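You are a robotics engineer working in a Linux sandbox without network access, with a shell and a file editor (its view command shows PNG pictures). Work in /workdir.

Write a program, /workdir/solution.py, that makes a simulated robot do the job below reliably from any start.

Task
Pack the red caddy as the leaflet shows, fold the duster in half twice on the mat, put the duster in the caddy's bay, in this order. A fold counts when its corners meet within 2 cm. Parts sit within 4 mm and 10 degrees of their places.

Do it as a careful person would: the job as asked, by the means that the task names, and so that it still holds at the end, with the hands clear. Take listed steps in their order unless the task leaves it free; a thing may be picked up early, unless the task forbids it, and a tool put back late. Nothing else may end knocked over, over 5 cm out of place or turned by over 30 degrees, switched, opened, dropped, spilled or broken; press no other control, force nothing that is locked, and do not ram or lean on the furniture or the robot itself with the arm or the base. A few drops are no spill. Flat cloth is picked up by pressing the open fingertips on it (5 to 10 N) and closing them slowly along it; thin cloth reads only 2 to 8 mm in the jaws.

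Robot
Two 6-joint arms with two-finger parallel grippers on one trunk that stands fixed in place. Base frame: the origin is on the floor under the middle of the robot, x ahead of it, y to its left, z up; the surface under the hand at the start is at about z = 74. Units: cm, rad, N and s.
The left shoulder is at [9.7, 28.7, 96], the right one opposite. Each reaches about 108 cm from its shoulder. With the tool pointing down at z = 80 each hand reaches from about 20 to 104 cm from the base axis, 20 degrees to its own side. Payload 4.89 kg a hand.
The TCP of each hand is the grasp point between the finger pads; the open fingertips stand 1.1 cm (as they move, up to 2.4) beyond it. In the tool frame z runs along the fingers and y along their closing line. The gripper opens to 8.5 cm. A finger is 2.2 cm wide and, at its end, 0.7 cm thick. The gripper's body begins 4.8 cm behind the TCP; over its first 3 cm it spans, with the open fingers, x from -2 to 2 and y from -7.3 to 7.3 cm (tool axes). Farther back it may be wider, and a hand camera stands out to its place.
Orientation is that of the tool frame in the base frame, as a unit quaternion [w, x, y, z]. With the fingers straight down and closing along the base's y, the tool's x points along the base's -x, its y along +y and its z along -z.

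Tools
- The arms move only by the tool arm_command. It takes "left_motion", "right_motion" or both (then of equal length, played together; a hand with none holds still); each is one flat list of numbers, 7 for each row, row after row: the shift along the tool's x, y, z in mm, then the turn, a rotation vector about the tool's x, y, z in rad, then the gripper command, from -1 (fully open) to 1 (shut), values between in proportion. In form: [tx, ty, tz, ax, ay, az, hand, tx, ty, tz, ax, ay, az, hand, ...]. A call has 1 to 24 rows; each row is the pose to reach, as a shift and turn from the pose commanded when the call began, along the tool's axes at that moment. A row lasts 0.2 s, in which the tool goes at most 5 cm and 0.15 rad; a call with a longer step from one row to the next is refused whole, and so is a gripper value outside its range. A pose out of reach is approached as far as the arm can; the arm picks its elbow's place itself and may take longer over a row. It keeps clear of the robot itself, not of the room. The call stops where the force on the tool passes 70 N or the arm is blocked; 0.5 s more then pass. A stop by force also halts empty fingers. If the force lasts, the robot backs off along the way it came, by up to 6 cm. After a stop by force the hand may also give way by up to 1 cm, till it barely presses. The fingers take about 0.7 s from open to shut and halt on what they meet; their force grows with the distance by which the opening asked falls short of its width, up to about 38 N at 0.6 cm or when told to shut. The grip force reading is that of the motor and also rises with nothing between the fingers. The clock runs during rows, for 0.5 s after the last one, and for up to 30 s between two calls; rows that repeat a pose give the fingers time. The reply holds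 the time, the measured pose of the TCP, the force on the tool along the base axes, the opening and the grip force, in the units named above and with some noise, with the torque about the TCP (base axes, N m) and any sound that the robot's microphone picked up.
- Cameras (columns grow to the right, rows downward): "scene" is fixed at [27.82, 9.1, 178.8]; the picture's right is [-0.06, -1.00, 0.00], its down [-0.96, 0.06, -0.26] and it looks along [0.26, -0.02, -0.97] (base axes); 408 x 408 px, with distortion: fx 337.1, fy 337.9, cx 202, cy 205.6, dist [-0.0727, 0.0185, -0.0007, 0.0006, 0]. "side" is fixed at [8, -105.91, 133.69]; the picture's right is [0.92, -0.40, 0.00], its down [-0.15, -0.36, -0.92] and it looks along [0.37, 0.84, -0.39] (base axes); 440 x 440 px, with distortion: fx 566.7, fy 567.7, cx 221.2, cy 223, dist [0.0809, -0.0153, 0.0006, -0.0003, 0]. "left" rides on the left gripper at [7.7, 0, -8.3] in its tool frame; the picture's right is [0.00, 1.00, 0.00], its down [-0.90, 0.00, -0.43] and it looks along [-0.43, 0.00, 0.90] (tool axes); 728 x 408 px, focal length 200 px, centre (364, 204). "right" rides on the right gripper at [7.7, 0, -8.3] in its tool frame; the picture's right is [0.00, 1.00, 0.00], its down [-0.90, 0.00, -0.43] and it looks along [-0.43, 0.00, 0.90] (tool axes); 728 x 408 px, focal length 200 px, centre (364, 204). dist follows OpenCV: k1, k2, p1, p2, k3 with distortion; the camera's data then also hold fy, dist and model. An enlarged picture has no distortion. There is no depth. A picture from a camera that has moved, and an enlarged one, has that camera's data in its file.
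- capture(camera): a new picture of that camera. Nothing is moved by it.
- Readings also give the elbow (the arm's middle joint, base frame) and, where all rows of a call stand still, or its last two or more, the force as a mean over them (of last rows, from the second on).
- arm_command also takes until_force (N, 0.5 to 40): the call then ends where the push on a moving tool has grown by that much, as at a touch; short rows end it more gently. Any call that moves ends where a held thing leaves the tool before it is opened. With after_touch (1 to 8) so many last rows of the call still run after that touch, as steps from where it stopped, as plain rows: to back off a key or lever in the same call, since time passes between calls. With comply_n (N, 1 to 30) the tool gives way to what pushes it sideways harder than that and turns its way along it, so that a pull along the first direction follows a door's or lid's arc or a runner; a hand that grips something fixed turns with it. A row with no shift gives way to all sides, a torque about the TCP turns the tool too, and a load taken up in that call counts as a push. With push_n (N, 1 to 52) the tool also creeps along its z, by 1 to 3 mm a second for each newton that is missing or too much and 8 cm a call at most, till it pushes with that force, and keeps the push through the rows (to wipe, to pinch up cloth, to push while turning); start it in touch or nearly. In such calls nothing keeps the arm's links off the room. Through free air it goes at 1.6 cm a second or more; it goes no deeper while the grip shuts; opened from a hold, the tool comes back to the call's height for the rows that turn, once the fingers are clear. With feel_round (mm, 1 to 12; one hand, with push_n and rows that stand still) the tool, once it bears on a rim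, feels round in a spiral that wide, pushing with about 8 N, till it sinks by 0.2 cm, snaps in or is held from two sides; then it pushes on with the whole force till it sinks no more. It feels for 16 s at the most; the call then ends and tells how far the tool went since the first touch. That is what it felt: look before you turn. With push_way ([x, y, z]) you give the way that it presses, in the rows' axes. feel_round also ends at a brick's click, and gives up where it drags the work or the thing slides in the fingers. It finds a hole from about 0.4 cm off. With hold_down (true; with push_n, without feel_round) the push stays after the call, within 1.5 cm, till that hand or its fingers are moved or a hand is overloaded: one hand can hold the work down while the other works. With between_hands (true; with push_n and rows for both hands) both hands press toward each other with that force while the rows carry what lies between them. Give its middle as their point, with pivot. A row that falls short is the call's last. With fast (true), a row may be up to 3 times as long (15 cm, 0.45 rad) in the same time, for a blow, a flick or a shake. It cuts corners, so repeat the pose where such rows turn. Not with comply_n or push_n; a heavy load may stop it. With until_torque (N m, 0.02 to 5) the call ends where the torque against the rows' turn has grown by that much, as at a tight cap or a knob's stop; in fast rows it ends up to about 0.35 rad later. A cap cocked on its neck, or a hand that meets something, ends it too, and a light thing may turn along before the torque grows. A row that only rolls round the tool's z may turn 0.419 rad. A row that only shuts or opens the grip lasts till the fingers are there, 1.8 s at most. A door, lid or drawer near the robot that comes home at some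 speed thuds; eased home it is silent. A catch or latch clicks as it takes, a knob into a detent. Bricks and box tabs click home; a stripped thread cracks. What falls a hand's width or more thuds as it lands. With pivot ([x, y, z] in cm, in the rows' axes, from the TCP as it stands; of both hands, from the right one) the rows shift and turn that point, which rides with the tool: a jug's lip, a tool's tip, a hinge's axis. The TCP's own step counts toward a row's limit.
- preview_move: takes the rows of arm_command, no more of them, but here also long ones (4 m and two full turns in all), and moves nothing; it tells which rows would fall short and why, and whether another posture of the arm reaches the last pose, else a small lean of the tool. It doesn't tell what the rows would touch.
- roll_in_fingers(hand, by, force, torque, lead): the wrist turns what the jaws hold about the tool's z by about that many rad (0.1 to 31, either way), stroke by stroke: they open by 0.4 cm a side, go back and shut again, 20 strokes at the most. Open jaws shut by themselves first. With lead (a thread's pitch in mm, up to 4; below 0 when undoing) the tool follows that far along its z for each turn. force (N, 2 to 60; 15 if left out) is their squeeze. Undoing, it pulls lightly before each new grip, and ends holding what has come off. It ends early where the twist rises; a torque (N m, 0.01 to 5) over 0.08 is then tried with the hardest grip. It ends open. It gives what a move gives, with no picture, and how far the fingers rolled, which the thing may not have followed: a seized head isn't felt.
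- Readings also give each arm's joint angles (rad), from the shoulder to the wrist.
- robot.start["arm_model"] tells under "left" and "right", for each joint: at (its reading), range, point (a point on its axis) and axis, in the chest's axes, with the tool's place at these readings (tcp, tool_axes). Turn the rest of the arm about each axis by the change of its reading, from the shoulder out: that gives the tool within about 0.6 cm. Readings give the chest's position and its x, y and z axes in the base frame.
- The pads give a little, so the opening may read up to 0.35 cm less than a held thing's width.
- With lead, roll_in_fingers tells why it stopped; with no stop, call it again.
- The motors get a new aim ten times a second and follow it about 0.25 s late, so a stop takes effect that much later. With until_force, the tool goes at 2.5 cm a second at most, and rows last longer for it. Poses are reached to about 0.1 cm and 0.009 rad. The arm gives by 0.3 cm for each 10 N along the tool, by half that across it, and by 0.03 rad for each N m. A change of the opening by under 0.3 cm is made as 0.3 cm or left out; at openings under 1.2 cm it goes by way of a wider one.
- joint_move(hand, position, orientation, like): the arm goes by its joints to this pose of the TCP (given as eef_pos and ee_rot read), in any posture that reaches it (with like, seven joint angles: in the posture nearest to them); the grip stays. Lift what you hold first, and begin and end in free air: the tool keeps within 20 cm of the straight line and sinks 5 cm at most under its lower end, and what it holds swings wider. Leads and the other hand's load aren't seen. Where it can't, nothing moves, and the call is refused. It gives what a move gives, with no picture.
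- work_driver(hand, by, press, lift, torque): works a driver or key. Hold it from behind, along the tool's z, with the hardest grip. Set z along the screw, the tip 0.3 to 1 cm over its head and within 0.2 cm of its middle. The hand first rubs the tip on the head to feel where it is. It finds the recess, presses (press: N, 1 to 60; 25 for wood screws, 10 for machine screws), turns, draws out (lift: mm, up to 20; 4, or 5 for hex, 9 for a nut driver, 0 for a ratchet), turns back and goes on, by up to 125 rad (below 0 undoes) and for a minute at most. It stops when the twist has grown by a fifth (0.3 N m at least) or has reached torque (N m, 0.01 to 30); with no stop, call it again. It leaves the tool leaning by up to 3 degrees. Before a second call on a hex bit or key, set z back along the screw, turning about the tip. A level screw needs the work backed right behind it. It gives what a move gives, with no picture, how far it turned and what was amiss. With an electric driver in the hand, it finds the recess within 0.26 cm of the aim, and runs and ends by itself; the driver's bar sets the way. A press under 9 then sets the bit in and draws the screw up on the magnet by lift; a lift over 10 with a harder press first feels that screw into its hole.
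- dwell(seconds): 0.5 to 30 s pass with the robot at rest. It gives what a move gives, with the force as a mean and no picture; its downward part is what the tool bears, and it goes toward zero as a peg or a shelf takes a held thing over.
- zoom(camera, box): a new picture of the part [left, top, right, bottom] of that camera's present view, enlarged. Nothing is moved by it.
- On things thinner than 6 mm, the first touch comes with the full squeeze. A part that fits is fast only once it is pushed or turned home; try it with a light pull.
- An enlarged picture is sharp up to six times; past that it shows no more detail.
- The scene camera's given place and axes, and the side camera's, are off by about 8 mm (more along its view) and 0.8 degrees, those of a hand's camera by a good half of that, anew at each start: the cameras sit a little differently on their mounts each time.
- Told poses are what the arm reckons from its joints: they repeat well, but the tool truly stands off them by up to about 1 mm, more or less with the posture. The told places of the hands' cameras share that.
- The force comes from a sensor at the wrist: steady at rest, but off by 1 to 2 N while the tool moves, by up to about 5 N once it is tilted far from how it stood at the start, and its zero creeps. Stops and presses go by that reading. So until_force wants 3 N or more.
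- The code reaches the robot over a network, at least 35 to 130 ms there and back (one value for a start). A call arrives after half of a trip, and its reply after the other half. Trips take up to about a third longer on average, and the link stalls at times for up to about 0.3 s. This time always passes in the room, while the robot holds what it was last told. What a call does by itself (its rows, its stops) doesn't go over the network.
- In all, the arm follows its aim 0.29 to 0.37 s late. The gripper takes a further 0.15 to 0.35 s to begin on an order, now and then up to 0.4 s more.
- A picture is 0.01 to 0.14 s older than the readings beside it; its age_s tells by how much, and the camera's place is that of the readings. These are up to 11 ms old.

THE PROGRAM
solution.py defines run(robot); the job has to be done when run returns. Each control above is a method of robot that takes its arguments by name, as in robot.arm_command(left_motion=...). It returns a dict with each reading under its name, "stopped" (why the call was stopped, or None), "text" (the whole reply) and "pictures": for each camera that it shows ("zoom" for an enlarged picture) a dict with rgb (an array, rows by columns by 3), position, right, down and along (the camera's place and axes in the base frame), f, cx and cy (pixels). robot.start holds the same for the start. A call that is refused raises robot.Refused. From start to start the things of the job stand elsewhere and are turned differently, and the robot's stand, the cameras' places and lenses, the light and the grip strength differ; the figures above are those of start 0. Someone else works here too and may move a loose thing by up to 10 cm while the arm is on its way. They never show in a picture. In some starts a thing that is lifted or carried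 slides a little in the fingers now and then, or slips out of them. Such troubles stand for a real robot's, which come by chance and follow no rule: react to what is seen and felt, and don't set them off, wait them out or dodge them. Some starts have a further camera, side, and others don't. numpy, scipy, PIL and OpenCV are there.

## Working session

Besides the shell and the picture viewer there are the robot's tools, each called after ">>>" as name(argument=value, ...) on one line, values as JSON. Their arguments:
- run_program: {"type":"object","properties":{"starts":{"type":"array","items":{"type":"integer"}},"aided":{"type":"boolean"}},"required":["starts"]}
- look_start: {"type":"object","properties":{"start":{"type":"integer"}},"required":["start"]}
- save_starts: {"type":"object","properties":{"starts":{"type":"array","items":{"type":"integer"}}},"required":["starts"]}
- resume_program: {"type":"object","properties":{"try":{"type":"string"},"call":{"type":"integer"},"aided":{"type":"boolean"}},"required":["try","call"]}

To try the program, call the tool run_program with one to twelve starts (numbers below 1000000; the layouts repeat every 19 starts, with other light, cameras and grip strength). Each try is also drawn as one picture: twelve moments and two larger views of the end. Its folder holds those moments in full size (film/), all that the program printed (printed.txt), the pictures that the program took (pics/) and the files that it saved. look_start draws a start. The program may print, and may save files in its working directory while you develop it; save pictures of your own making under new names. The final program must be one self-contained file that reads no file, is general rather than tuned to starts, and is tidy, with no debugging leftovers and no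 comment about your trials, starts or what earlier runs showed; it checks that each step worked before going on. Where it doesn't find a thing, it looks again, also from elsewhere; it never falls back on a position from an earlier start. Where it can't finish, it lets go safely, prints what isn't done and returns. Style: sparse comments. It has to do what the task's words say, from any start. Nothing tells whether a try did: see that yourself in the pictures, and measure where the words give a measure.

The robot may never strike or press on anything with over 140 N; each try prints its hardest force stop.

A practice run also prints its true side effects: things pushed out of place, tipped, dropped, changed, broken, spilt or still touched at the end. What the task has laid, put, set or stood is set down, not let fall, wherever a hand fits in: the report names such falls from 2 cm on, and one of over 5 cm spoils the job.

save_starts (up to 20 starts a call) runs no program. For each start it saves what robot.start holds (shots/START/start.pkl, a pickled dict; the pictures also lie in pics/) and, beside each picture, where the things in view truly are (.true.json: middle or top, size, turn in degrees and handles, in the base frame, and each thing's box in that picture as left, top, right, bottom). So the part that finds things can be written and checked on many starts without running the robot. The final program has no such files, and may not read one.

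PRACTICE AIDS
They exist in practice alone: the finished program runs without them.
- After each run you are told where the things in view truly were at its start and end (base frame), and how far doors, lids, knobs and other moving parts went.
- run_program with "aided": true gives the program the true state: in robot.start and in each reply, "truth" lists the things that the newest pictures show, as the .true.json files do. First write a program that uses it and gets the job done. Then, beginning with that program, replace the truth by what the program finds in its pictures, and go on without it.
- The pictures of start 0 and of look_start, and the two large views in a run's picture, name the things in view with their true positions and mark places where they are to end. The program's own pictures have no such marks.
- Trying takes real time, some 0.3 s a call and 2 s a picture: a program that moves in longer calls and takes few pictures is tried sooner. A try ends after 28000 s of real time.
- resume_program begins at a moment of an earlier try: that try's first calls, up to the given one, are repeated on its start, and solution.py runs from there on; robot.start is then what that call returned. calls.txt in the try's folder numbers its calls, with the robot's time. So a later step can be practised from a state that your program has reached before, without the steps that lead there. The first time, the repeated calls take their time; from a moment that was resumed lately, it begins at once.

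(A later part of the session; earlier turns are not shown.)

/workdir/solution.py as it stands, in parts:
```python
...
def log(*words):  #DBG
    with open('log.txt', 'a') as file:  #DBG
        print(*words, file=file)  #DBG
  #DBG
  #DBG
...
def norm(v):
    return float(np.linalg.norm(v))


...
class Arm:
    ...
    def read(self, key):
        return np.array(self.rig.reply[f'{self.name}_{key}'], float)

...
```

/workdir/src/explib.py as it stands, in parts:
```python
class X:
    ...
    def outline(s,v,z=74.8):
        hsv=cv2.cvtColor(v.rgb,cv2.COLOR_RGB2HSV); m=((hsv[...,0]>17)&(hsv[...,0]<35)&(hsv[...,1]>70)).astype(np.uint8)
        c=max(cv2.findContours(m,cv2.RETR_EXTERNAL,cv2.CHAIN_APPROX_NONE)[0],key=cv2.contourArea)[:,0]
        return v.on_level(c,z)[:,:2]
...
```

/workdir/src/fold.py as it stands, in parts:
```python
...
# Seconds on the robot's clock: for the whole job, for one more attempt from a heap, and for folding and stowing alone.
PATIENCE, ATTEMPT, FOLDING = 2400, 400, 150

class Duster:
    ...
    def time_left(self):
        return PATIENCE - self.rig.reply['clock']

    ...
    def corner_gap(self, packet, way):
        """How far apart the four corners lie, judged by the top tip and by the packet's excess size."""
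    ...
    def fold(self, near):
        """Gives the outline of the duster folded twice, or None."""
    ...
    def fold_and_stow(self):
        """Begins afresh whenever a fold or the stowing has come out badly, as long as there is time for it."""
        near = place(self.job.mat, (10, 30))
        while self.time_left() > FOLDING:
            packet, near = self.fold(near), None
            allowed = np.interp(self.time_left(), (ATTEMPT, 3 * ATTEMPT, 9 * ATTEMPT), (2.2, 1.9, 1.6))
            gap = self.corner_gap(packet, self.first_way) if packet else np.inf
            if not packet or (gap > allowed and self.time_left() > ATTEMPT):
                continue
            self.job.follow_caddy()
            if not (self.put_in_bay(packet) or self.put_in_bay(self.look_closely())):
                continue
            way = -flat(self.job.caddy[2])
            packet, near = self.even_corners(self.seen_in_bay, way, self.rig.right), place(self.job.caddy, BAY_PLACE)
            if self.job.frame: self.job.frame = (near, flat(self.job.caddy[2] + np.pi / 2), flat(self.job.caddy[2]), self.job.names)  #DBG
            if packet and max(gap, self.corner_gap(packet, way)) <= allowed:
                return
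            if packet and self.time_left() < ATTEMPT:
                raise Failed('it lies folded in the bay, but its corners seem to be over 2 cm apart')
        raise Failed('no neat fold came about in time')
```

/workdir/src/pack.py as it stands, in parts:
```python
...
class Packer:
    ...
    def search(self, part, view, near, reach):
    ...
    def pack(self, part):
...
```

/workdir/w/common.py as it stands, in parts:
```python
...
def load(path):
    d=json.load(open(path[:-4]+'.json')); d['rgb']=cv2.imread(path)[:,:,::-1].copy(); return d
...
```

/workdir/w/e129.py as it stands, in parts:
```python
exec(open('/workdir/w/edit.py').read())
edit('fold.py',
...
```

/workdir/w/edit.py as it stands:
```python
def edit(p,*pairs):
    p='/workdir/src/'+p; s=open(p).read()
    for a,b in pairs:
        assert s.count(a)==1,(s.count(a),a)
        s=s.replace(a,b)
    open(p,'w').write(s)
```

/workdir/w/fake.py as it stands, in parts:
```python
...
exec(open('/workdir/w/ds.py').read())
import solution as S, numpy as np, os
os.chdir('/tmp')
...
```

```bash
cd /workdir; cat > w/miss.py <<'EOF'
import glob,re,collections,numpy as np
R=collections.defaultdict(list)
for d in sorted(glob.glob('runs/12[0-9]_*')+glob.glob('runs/11[5-9]_*')):
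    try: L=open(d+'/log.txt').read().split('\n'); src=open(d+'/solution.py').read()
    except: continue
    var=next((l[8:30] for l in L if l.startswith('VARIANT')),'')
    m=re.search(r'aim\(right, hem, ([^)]*)\)',src); key=(d[5:8],m and m[1],var)
    arm=False
    for l in L:
        if 'gathered' in l: arm=True; g=l.split('[')[1].split(']')[0]
        if arm and l.startswith('   laid'):
            c={k:np.array(eval(v)) for k,v in re.findall(r'([BT][ab])(\([^)]*\))',l)}
            if len(c)==4:
                P=np.array(list(c.values())); R[key].append(round(float(np.linalg.norm(P[:,None]-P,axis=2).max()),1))
            arm=False
for k,v in R.items(): print(k,sorted(v))
EOF
python3 w/miss.py; grep -n "def pack(" -A26 src/pack.py | cut -c1-160; cat > w/hv.py <<'EOF'
import pickle,cv2,numpy as np
tiles=[]
for s,idx,lab in ((133,0,'ok'),(136,1,'ok'),(147,0,'ok'),(140,1,'ok'),(137,0,'miss'),(146,0,'miss'),(138,0,'miss'),(142,0,'miss'),(134,1,'miss'),(134,0,'part'),(145,0,'part'),(138,1,'part')):
    R=[r for r in pickle.load(open(f'runs/129_start{s}/rec.pkl','rb')) if r['tag']=='ends']
    im=cv2.imdecode(R[idx]['pic']['png'],-1)[130:370,224:504,::-1]
    im=cv2.resize(np.ascontiguousarray(im),None,fx=1.6,fy=1.6,interpolation=cv2.INTER_CUBIC); cv2.putText(im,f'{s} {lab}',(5,22),0,0.8,(255,0,255),2); tiles.append(im)
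cv2.imwrite('w/hv.png',np.vstack([np.hstack(tiles[i:i+4]) for i in (0,4,8)]))
EOF
python3 w/hv.py
```

```text
('117', '0.85, 0.4', '(2.4, ((0.0, 3.4, 1.1)') [1.9, 3.2, 10.3]
('117', '0.85, 0.4', '(3.2, ((0.0, 3.4, 1.1)') [2.9, 3.0]
('117', '0.85, 0.4', '(None, None)') [2.1, 2.4]
('118', '0.85, 0.4', '') [1.3]
('119', '0.85, 0.4', '') [1.2]
('120', '0.85, 0.4', '') [1.6]
('121', '0.85, 0.4', '') [2.9]
('122', '0.85, 0.4', '((1.5707963267948966, ') [2.2, 2.5, 2.5, 2.6, 2.8, 3.0, 3.4, 3.6, 4.6, 6.1, 6.7, 6.7, 7.6, 15.9, 19.3, 27.8]
('128', 'INSET, 0.4', '(1.15, 5.6)') [1.8, 1.9, 3.0, 3.4, 3.5, 3.8, 4.0, 9.4, 18.9]
('128', 'INSET, 0.4', '(1.1, 4.8)') [1.8, 2.3, 2.9, 3.1, 3.1, 5.9, 6.2, 16.4]
('129', '1.1, 0.4', '') [1.2, 1.6, 1.8, 1.8, 1.9, 3.1, 3.2, 3.6, 3.7, 3.8, 4.6, 4.6, 4.6, 5.1, 5.2, 6.3, 9.1, 10.3, 11.5, 11.6, 12.1, 15.4, 17.4]
353:    def pack(self, part):
354-        for _ in range(8):
355-            try:
356-                spot, width, yaw = self.approach(part)
357-                self.take(part, width)
358-                origin = part.pos, bearing(part.rot[:, 0])
359-                self.go(dict(pos=self.arm.pos + 1.5 * UP, step=1.0), dict(count=1))
360-                self.check_grip()
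361-                self.carry(self.seat(part) if spot is None else spot, yaw)
362-                if spot is not None or not self.insert(yaw):
363-                    if spot is None:
364-                        self.carry(*origin)
365-                    self.set_down()
366-                    continue
367-                self.let_go()
368-                self.packed.append(part)
369-                view = self.camera.close_up(self.foam())
370-                self.track_caddy(view)
371-                self.job.note('left', part)  #DBG
372-                if self.is_seated(part, view):
373-                    return
374-                self.packed.remove(part)
375-            except Failed as trouble:
376-                print(f'Trying again: {trouble}.')
377-                self.job.note(f'TROUBLE {trouble}', part)  #DBG
378-                if self.grip:
379-                    self.set_down()
```

View /workdir/w/hv.png

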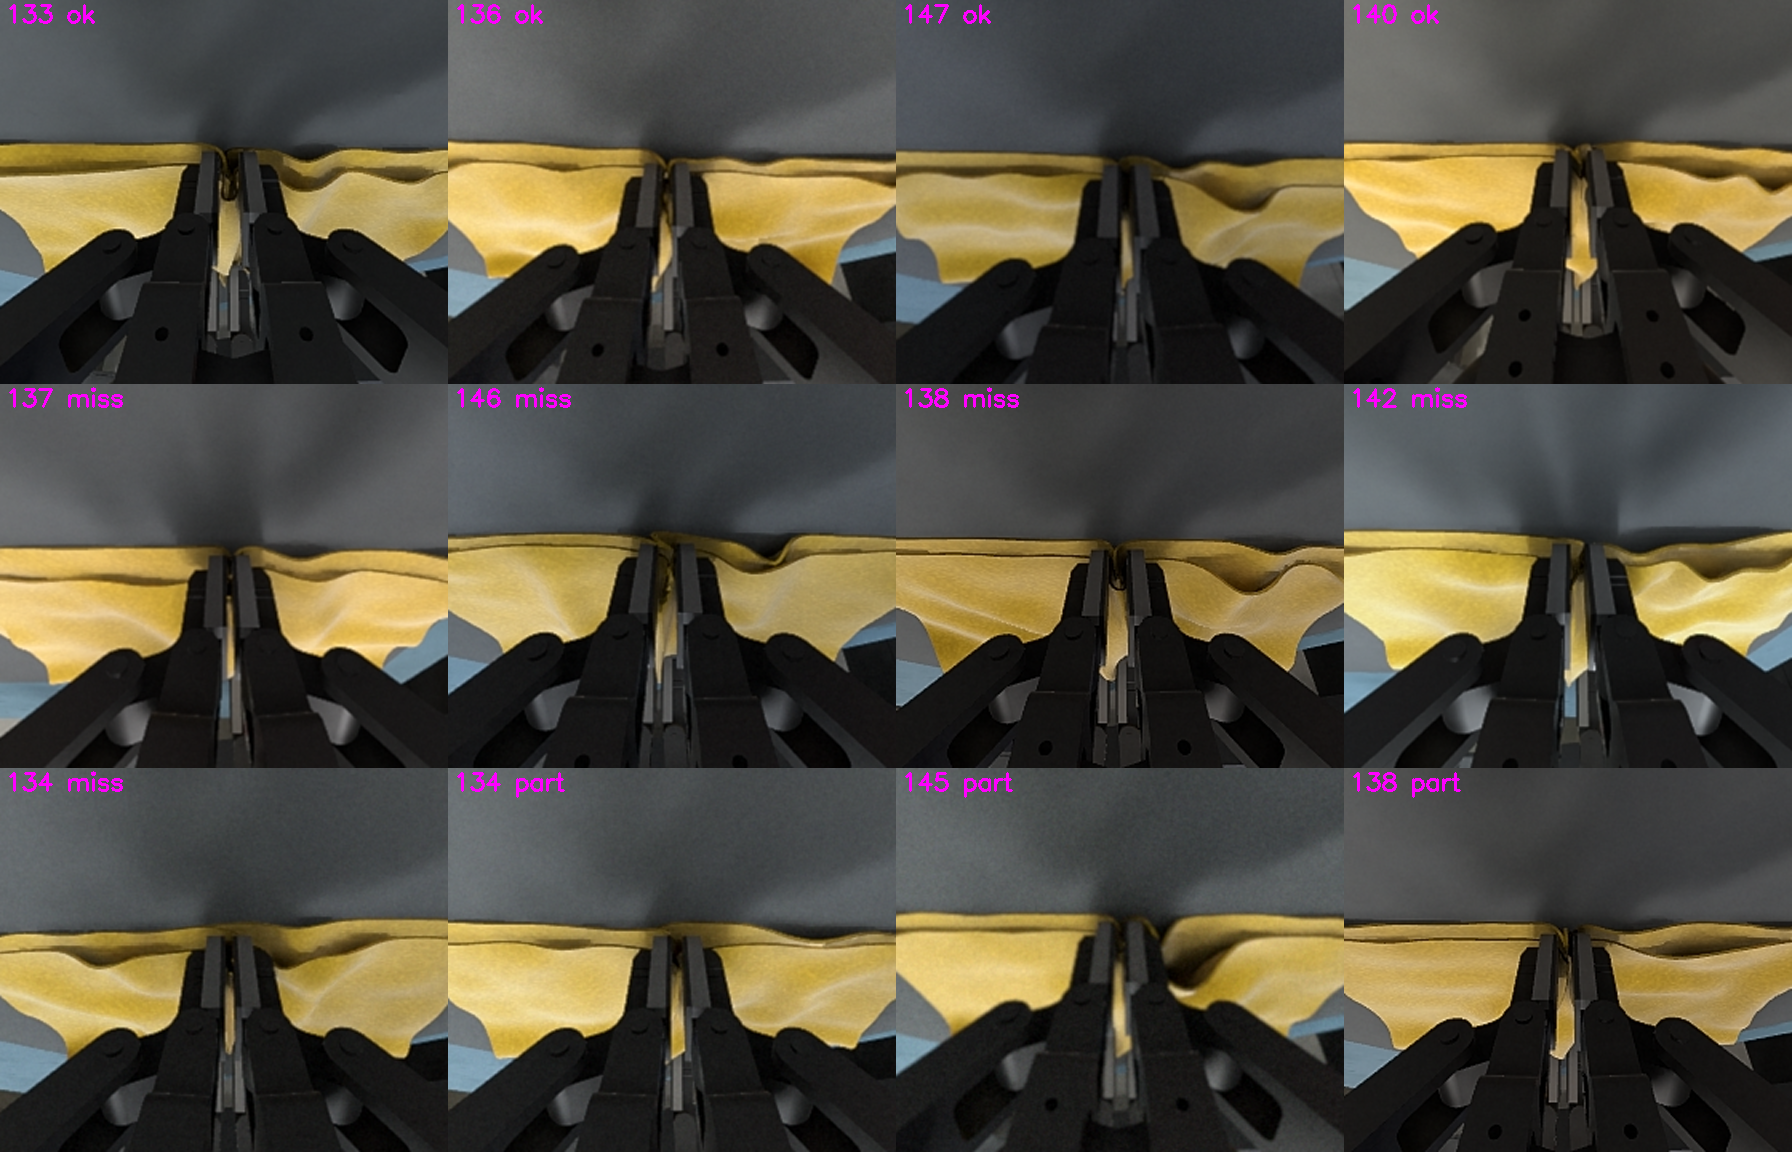

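```bash
cd /workdir; for s in 133 134 136 137 138 140 142 145 146 147; do grep -a -A3 "gathered" runs/129_start$s/log.txt | grep -a "hang\|laid" | cut -c4-150 | sed "s/^/$s /"; done
```

```text
133 hang t591 Ba(12.3,5.5,3.6) Bb(13.9,5.7,5.1) Ta(12.7,4.1,3.8) Tb(14.7,4.9,5.2) 2.9
133 laid [0.28, 0.35] t598 Ba(1.9,6.8,0.1) Bb(1.0,7.2,0.3) Ta(0.9,6.0,0.1) Tb(0.8,6.7,1.3) 1.7
133 hang t1144 Ba(6.0,-7.7,0.6) Bb(11.1,1.0,1.2) Ta(9.5,3.8,4.1) Tb(11.0,4.4,5.1) [1.9, 4.3]
133 laid [0.21, 0.84] t1151 Ba(6.5,-9.5,2.3) Bb(6.4,-0.8,0.1) Ta(1.9,2.7,0.1) Tb(1.1,4.7,0.1) [2.1, 5.7]
134 hang t546 Ba(11.2,4.0,2.8) Bb(13.5,6.3,5.2) Ta(9.7,6.6,5.4) Tb(13.5,6.2,5.6) 4.3
134 laid [0.32, 0.32] t554 Ba(3.6,4.0,0.1) Bb(1.4,6.6,1.0) Ta(0.5,7.4,0.1) Tb(1.2,6.4,1.0) 4.6
134 hang t906 Ba(5.2,-1.1,0.1) Bb(15.8,-5.4,1.0) Ta(11.8,4.6,3.9) Tb(14.9,3.5,4.7) 11.7
134 laid [0.29, 0.29] t913 Ba(5.5,-1.5,0.1) Bb(5.5,-4.0,3.3) Ta(2.5,5.5,0.8) Tb(2.0,4.0,1.2) 10.3
136 hang t589 Ba(10.9,9.1,5.0) Bb(12.4,8.3,3.8) Ta(10.0,7.6,5.3) Tb(12.8,8.4,5.0) 2.9
136 laid [0.2, 0.36] t596 Ba(-0.4,8.4,0.1) Bb(1.2,7.7,0.5) Ta(-0.5,7.2,0.2) Tb(0.4,7.5,1.0) 1.8
136 hang t952 Ba(11.0,6.6,4.9) Bb(13.3,5.8,4.7) Ta(11.0,5.9,5.4) Tb(15.1,5.5,6.3) 4.5
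136 laid [0.36, 0.36] t959 Ba(1.0,7.1,0.9) Bb(1.6,6.5,1.1) Ta(0.6,6.9,0.5) Tb(0.6,6.0,1.3) 1.3
137 hang t587 Ba(8.4,-4.2,0.1) Bb(9.6,1.0,0.1) Ta(10.1,4.5,4.0) Tb(14.0,3.6,4.3) 10.5
137 laid [0.28, 0.16] t594 Ba(7.1,-5.9,0.1) Bb(7.7,-1.4,0.1) Ta(2.1,4.6,0.4) Tb(2.4,2.9,0.8) 11.7
138 hang t561 Ba(9.5,0.0,0.1) Bb(13.7,-0.9,1.4) Ta(9.4,5.9,5.3) Tb(14.9,4.7,5.6) 9.0
138 laid [0.29, 0.75] t568 Ba(7.0,0.2,0.1) Bb(5.4,-1.1,1.1) Ta(1.5,7.1,0.1) Tb(1.3,5.2,1.0) 9.2
138 hang t856 Ba(11.3,3.3,2.4) Bb(12.6,6.9,4.6) Ta(12.1,6.1,5.4) Tb(15.5,4.5,5.8) 5.6
138 laid [0.31, 0.47] t863 Ba(3.8,4.3,0.1) Bb(2.0,8.1,0.1) Ta(1.2,5.6,0.8) Tb(0.8,7.7,2.4) 5.1
140 hang t693 Ba(11.7,3.7,1.9) Bb(13.0,4.6,4.6) Ta(10.7,4.4,5.4) Tb(14.3,5.0,5.2) 4.4
140 laid [0.28, 0.36] t700 Ba(4.6,4.3,0.1) Bb(2.1,5.7,1.7) Ta(1.3,5.8,0.1) Tb(1.8,5.9,1.7) 3.6
140 hang t1165 Ba(12.7,6.0,4.0) Bb(13.7,6.2,4.6) Ta(11.0,5.7,5.6) Tb(14.0,6.0,5.3) 3.1
140 laid [0.32, 0.44] t1172 Ba(2.4,6.0,0.3) Bb(2.3,6.2,1.2) Ta(0.8,6.0,0.1) Tb(1.6,6.2,1.8) 1.9
142 hang t653 Ba(10.9,0.3,1.7) Bb(13.4,1.0,0.9) Ta(10.9,4.4,4.4) Tb(14.6,4.2,5.1) 6.3
142 laid [0.27, 0.2] t660 Ba(4.1,0.1,0.1) Bb(5.2,0.9,1.3) Ta(1.5,5.8,0.5) Tb(1.8,4.8,0.2) 6.3
142 hang t1142 Ba(13.5,7.1,5.0) Bb(14.5,2.7,4.3) Ta(12.6,5.3,5.3) Tb(15.1,5.2,5.0) 4.5
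142 laid [0.27, 0.31] t1149 Ba(1.6,7.0,1.3) Bb(2.4,2.5,1.5) Ta(-0.2,5.2,0.7) Tb(2.2,5.4,0.6) 4.5
145 hang t509 Ba(13.4,4.1,2.6) Bb(13.1,6.9,5.0) Ta(10.8,3.2,3.0) Tb(14.2,6.0,5.7) 5.1
145 laid [0.27, 0.3] t516 Ba(3.0,3.6,1.4) Bb(1.6,6.9,0.1) Ta(3.3,4.1,0.1) Tb(1.2,6.0,0.5) 3.8
145 hang t727 Ba(9.4,-1.2,0.4) Bb(13.7,1.1,1.3) Ta(11.7,5.5,5.4) Tb(13.7,6.3,5.2) 9.8
145 laid [0.46, 0.23] t734 Ba(8.7,-2.9,0.1) Bb(5.5,0.6,0.1) Ta(0.0,5.5,0.8) Tb(1.0,6.4,0.8) [1.3, 4.7]
145 hang t1158 Ba(12.3,6.9,4.0) Bb(14.3,5.1,3.9) Ta(10.5,6.1,4.8) Tb(14.9,3.7,6.1) 5.2
145 laid [0.23, 0.34] t1165 Ba(1.9,6.1,1.1) Bb(2.5,4.5,1.4) Ta(2.0,5.8,0.1) Tb(0.7,2.7,1.6) 3.7
146 hang t550 Ba(11.3,-4.4,0.1) Bb(13.3,-2.2,0.2) Ta(11.6,5.7,4.7) Tb(14.6,4.2,5.2) 11.1
146 laid [0.28, 0.28] t557 Ba(7.4,-2.7,0.1) Bb(7.3,-2.5,0.1) Ta(0.7,6.7,0.1) Tb(1.3,5.7,1.1) 11.6
146 hang t856 Ba(11.9,5.6,3.6) Bb(12.8,4.6,3.7) Ta(11.9,5.0,4.2) Tb(15.1,5.8,5.6) 3.8
146 laid [0.28, 0.73] t863 Ba(2.8,5.5,0.1) Bb(3.0,4.6,0.1) Ta(1.7,5.5,0.2) Tb(1.0,5.4,2.3) 3.1
146 hang t1212 Ba(12.1,5.4,4.5) Bb(14.6,7.2,4.7) Ta(10.6,5.0,4.8) Tb(15.2,5.7,6.4) 4.9
146 laid [0.28, 0.84] t1218 Ba(2.8,5.4,0.1) Bb(2.6,7.0,1.2) Ta(1.8,5.7,0.1) Tb(0.5,5.9,2.3) 3.2
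147 hang t809 Ba(12.0,5.3,3.5) Bb(14.4,5.2,4.5) Ta(11.1,5.0,5.1) Tb(14.7,4.3,5.3) 3.7
147 laid [0.29, 0.22] t816 Ba(2.6,5.8,1.4) Bb(2.0,6.0,1.3) Ta(1.3,5.8,0.1) Tb(1.3,5.2,1.1) 1.8
147 hang t1106 Ba(11.3,0.9,1.8) Bb(13.7,2.0,1.0) Ta(10.3,4.1,4.5) Tb(15.4,3.1,4.6) 5.5
147 laid [0.32, 0.22] t1113 Ba(4.2,1.4,0.1) Bb(5.4,1.6,0.1) Ta(1.7,5.2,0.4) Tb(2.4,3.6,2.0) 5.1
```

```bash
cd /workdir; cat > w/e130.py <<'EOF'
exec(open('/workdir/w/edit.py').read())
edit('fold.py',
("(2.2, 1.9, 1.6))", "(2.2, 1.85, 1.6))"),
("gap = self.corner_gap(packet, self.first_way) if packet else np.inf\n            if not packet or (gap > allowed and self.time_left() > ATTEMPT):",
 "neat = packet and self.corner_gap(packet, self.first_way) <= allowed + 0.25\n            if not packet or (not neat and self.time_left() > ATTEMPT):"),
("if packet and max(gap, self.corner_gap(packet, way)) <= allowed:", "if packet and neat and self.corner_gap(packet, way) <= allowed:"),
("PATIENCE, ATTEMPT, FOLDING = 2400, 400, 150", "PATIENCE, ATTEMPT, FOLDING = 1750, 400, 150"),
)
EOF
python3 w/e130.py
cat > w/final.sh <<'EOF'
cd /workdir; cat src/motion.py src/view.py src/edges.py src/things.py src/mat.py src/pack.py src/outline.py src/cloth.py src/fold.py src/job.py | grep -v '#DBG' | python3 -c "
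import sys,re
s=sys.stdin.read()
s=re.sub(r'[ \t]+\n','\n',s)
s=re.sub(r'\n+(?=(class |def |@lru))','\n\n\n',s)
s=re.sub(r'(@lru_cache[^\n]*)\n+',r'\1\n',s)
s=re.sub(r'(\n#[^\n]*)\n+(?=(class |def ))',r'\1\n',s)
s=re.sub(r'\n{4,}','\n\n\n',s)
s=re.sub(r'\n{3,}(?= )','\n\n',s)
sys.stdout.write(s.strip('\n')+'\n')" > solution.py
python3 -c "import solution"
EOF
sh w/final.sh; python3 w/lint.py solution.py; wc solution.py; grep -n "log(\|truth\|\.show(\|\.keep(\|\.note(\|open(\|DBG\|print(\|#" solution.py | cut -c1-190; timeout 100 python3 w/fake.py 2>&1 | tail -18; head -22 solution.py; nproc
```

```text
undefined set()
unused []
 1905 11839 97733 solution.py
244:        return cv2.GaussianBlur(np.log(self.rgb.astype(np.float32) + 40), (0, 0), 1.0)
452:# Heights over the table, and places in the caddy's frame: x toward its far end, y to its left.
1063:                print(f'Trying again: {trouble}.')
1217:# Ways to pinch: turn of the closing line from the tip's bisector, opening, and how far inside. A tip shut in the jaws stays crimped.
1497:# Seconds on the robot's clock: for the whole job, for one more attempt from a heap, and for folding and stowing alone.
1904:        print(f'Not done: {"; ".join(name for name, _ in steps)} ({trouble}).')
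tri [55.17324474  2.42228631] sim 49 cpu 0.1
next edge sim 0 cpu 0.0
iron None sim 21 cpu 0.1
edge [72.17319644  2.46280714] sim 38 cpu 0.2
tip [ 54.70423267 -10.57886855] sim 24 cpu 0.0
flank [ 54.70423267 -10.57886855] sim 21 cpu 0.0
fold1 True sim 27 cpu 0.0
hems outline sim 1 cpu 0.1
fold2 True sim 30 cpu 0.0
corners outline sim 1 cpu 0.1
gap 1.5670133589233712 sim 0 cpu 0.0
bay True sim 21 cpu 0.0
next peel sim 0 cpu 0.0
peel [ 54.70423267 -10.57886855] sim 20 cpu 0.0
seen None sim 3 cpu 0.0
withdraw None sim 5 cpu 0.0
failed the duster could not be spread out 1618.2000000000005
import re
from functools import cached_property, lru_cache
from itertools import product

import numpy as np
import cv2
from scipy.ndimage import gaussian_filter1d, maximum_filter1d
from scipy.optimize import least_squares
from scipy.spatial.transform import Rotation
from scipy.stats import theilslopes

UP = np.array([0.0, 0.0, 1.0])
FULL_OPEN = 8.5
ARM_LENGTH, WRIST_OFFSET, WRIST_LINK, WRIST_TO_TCP = 81.7, 13.4, 10.0, 24.2


class Failed(Exception):
    pass


def unit(v):
    v = np.asarray(v, float)
2
```

```bash
cd /workdir; sed -i 's/= 1750, 400, 150/= 1850, 400, 150/' src/fold.py; sh w/final.sh; cp solution.py w/solution_clean_1850.py; grep -n "^PATIENCE" solution.py; grep -c "job\.frame\|job\.names\|job\.rel\|variant" solution.py
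```

```text
1498:PATIENCE, ATTEMPT, FOLDING = 1850, 400, 150
0
```

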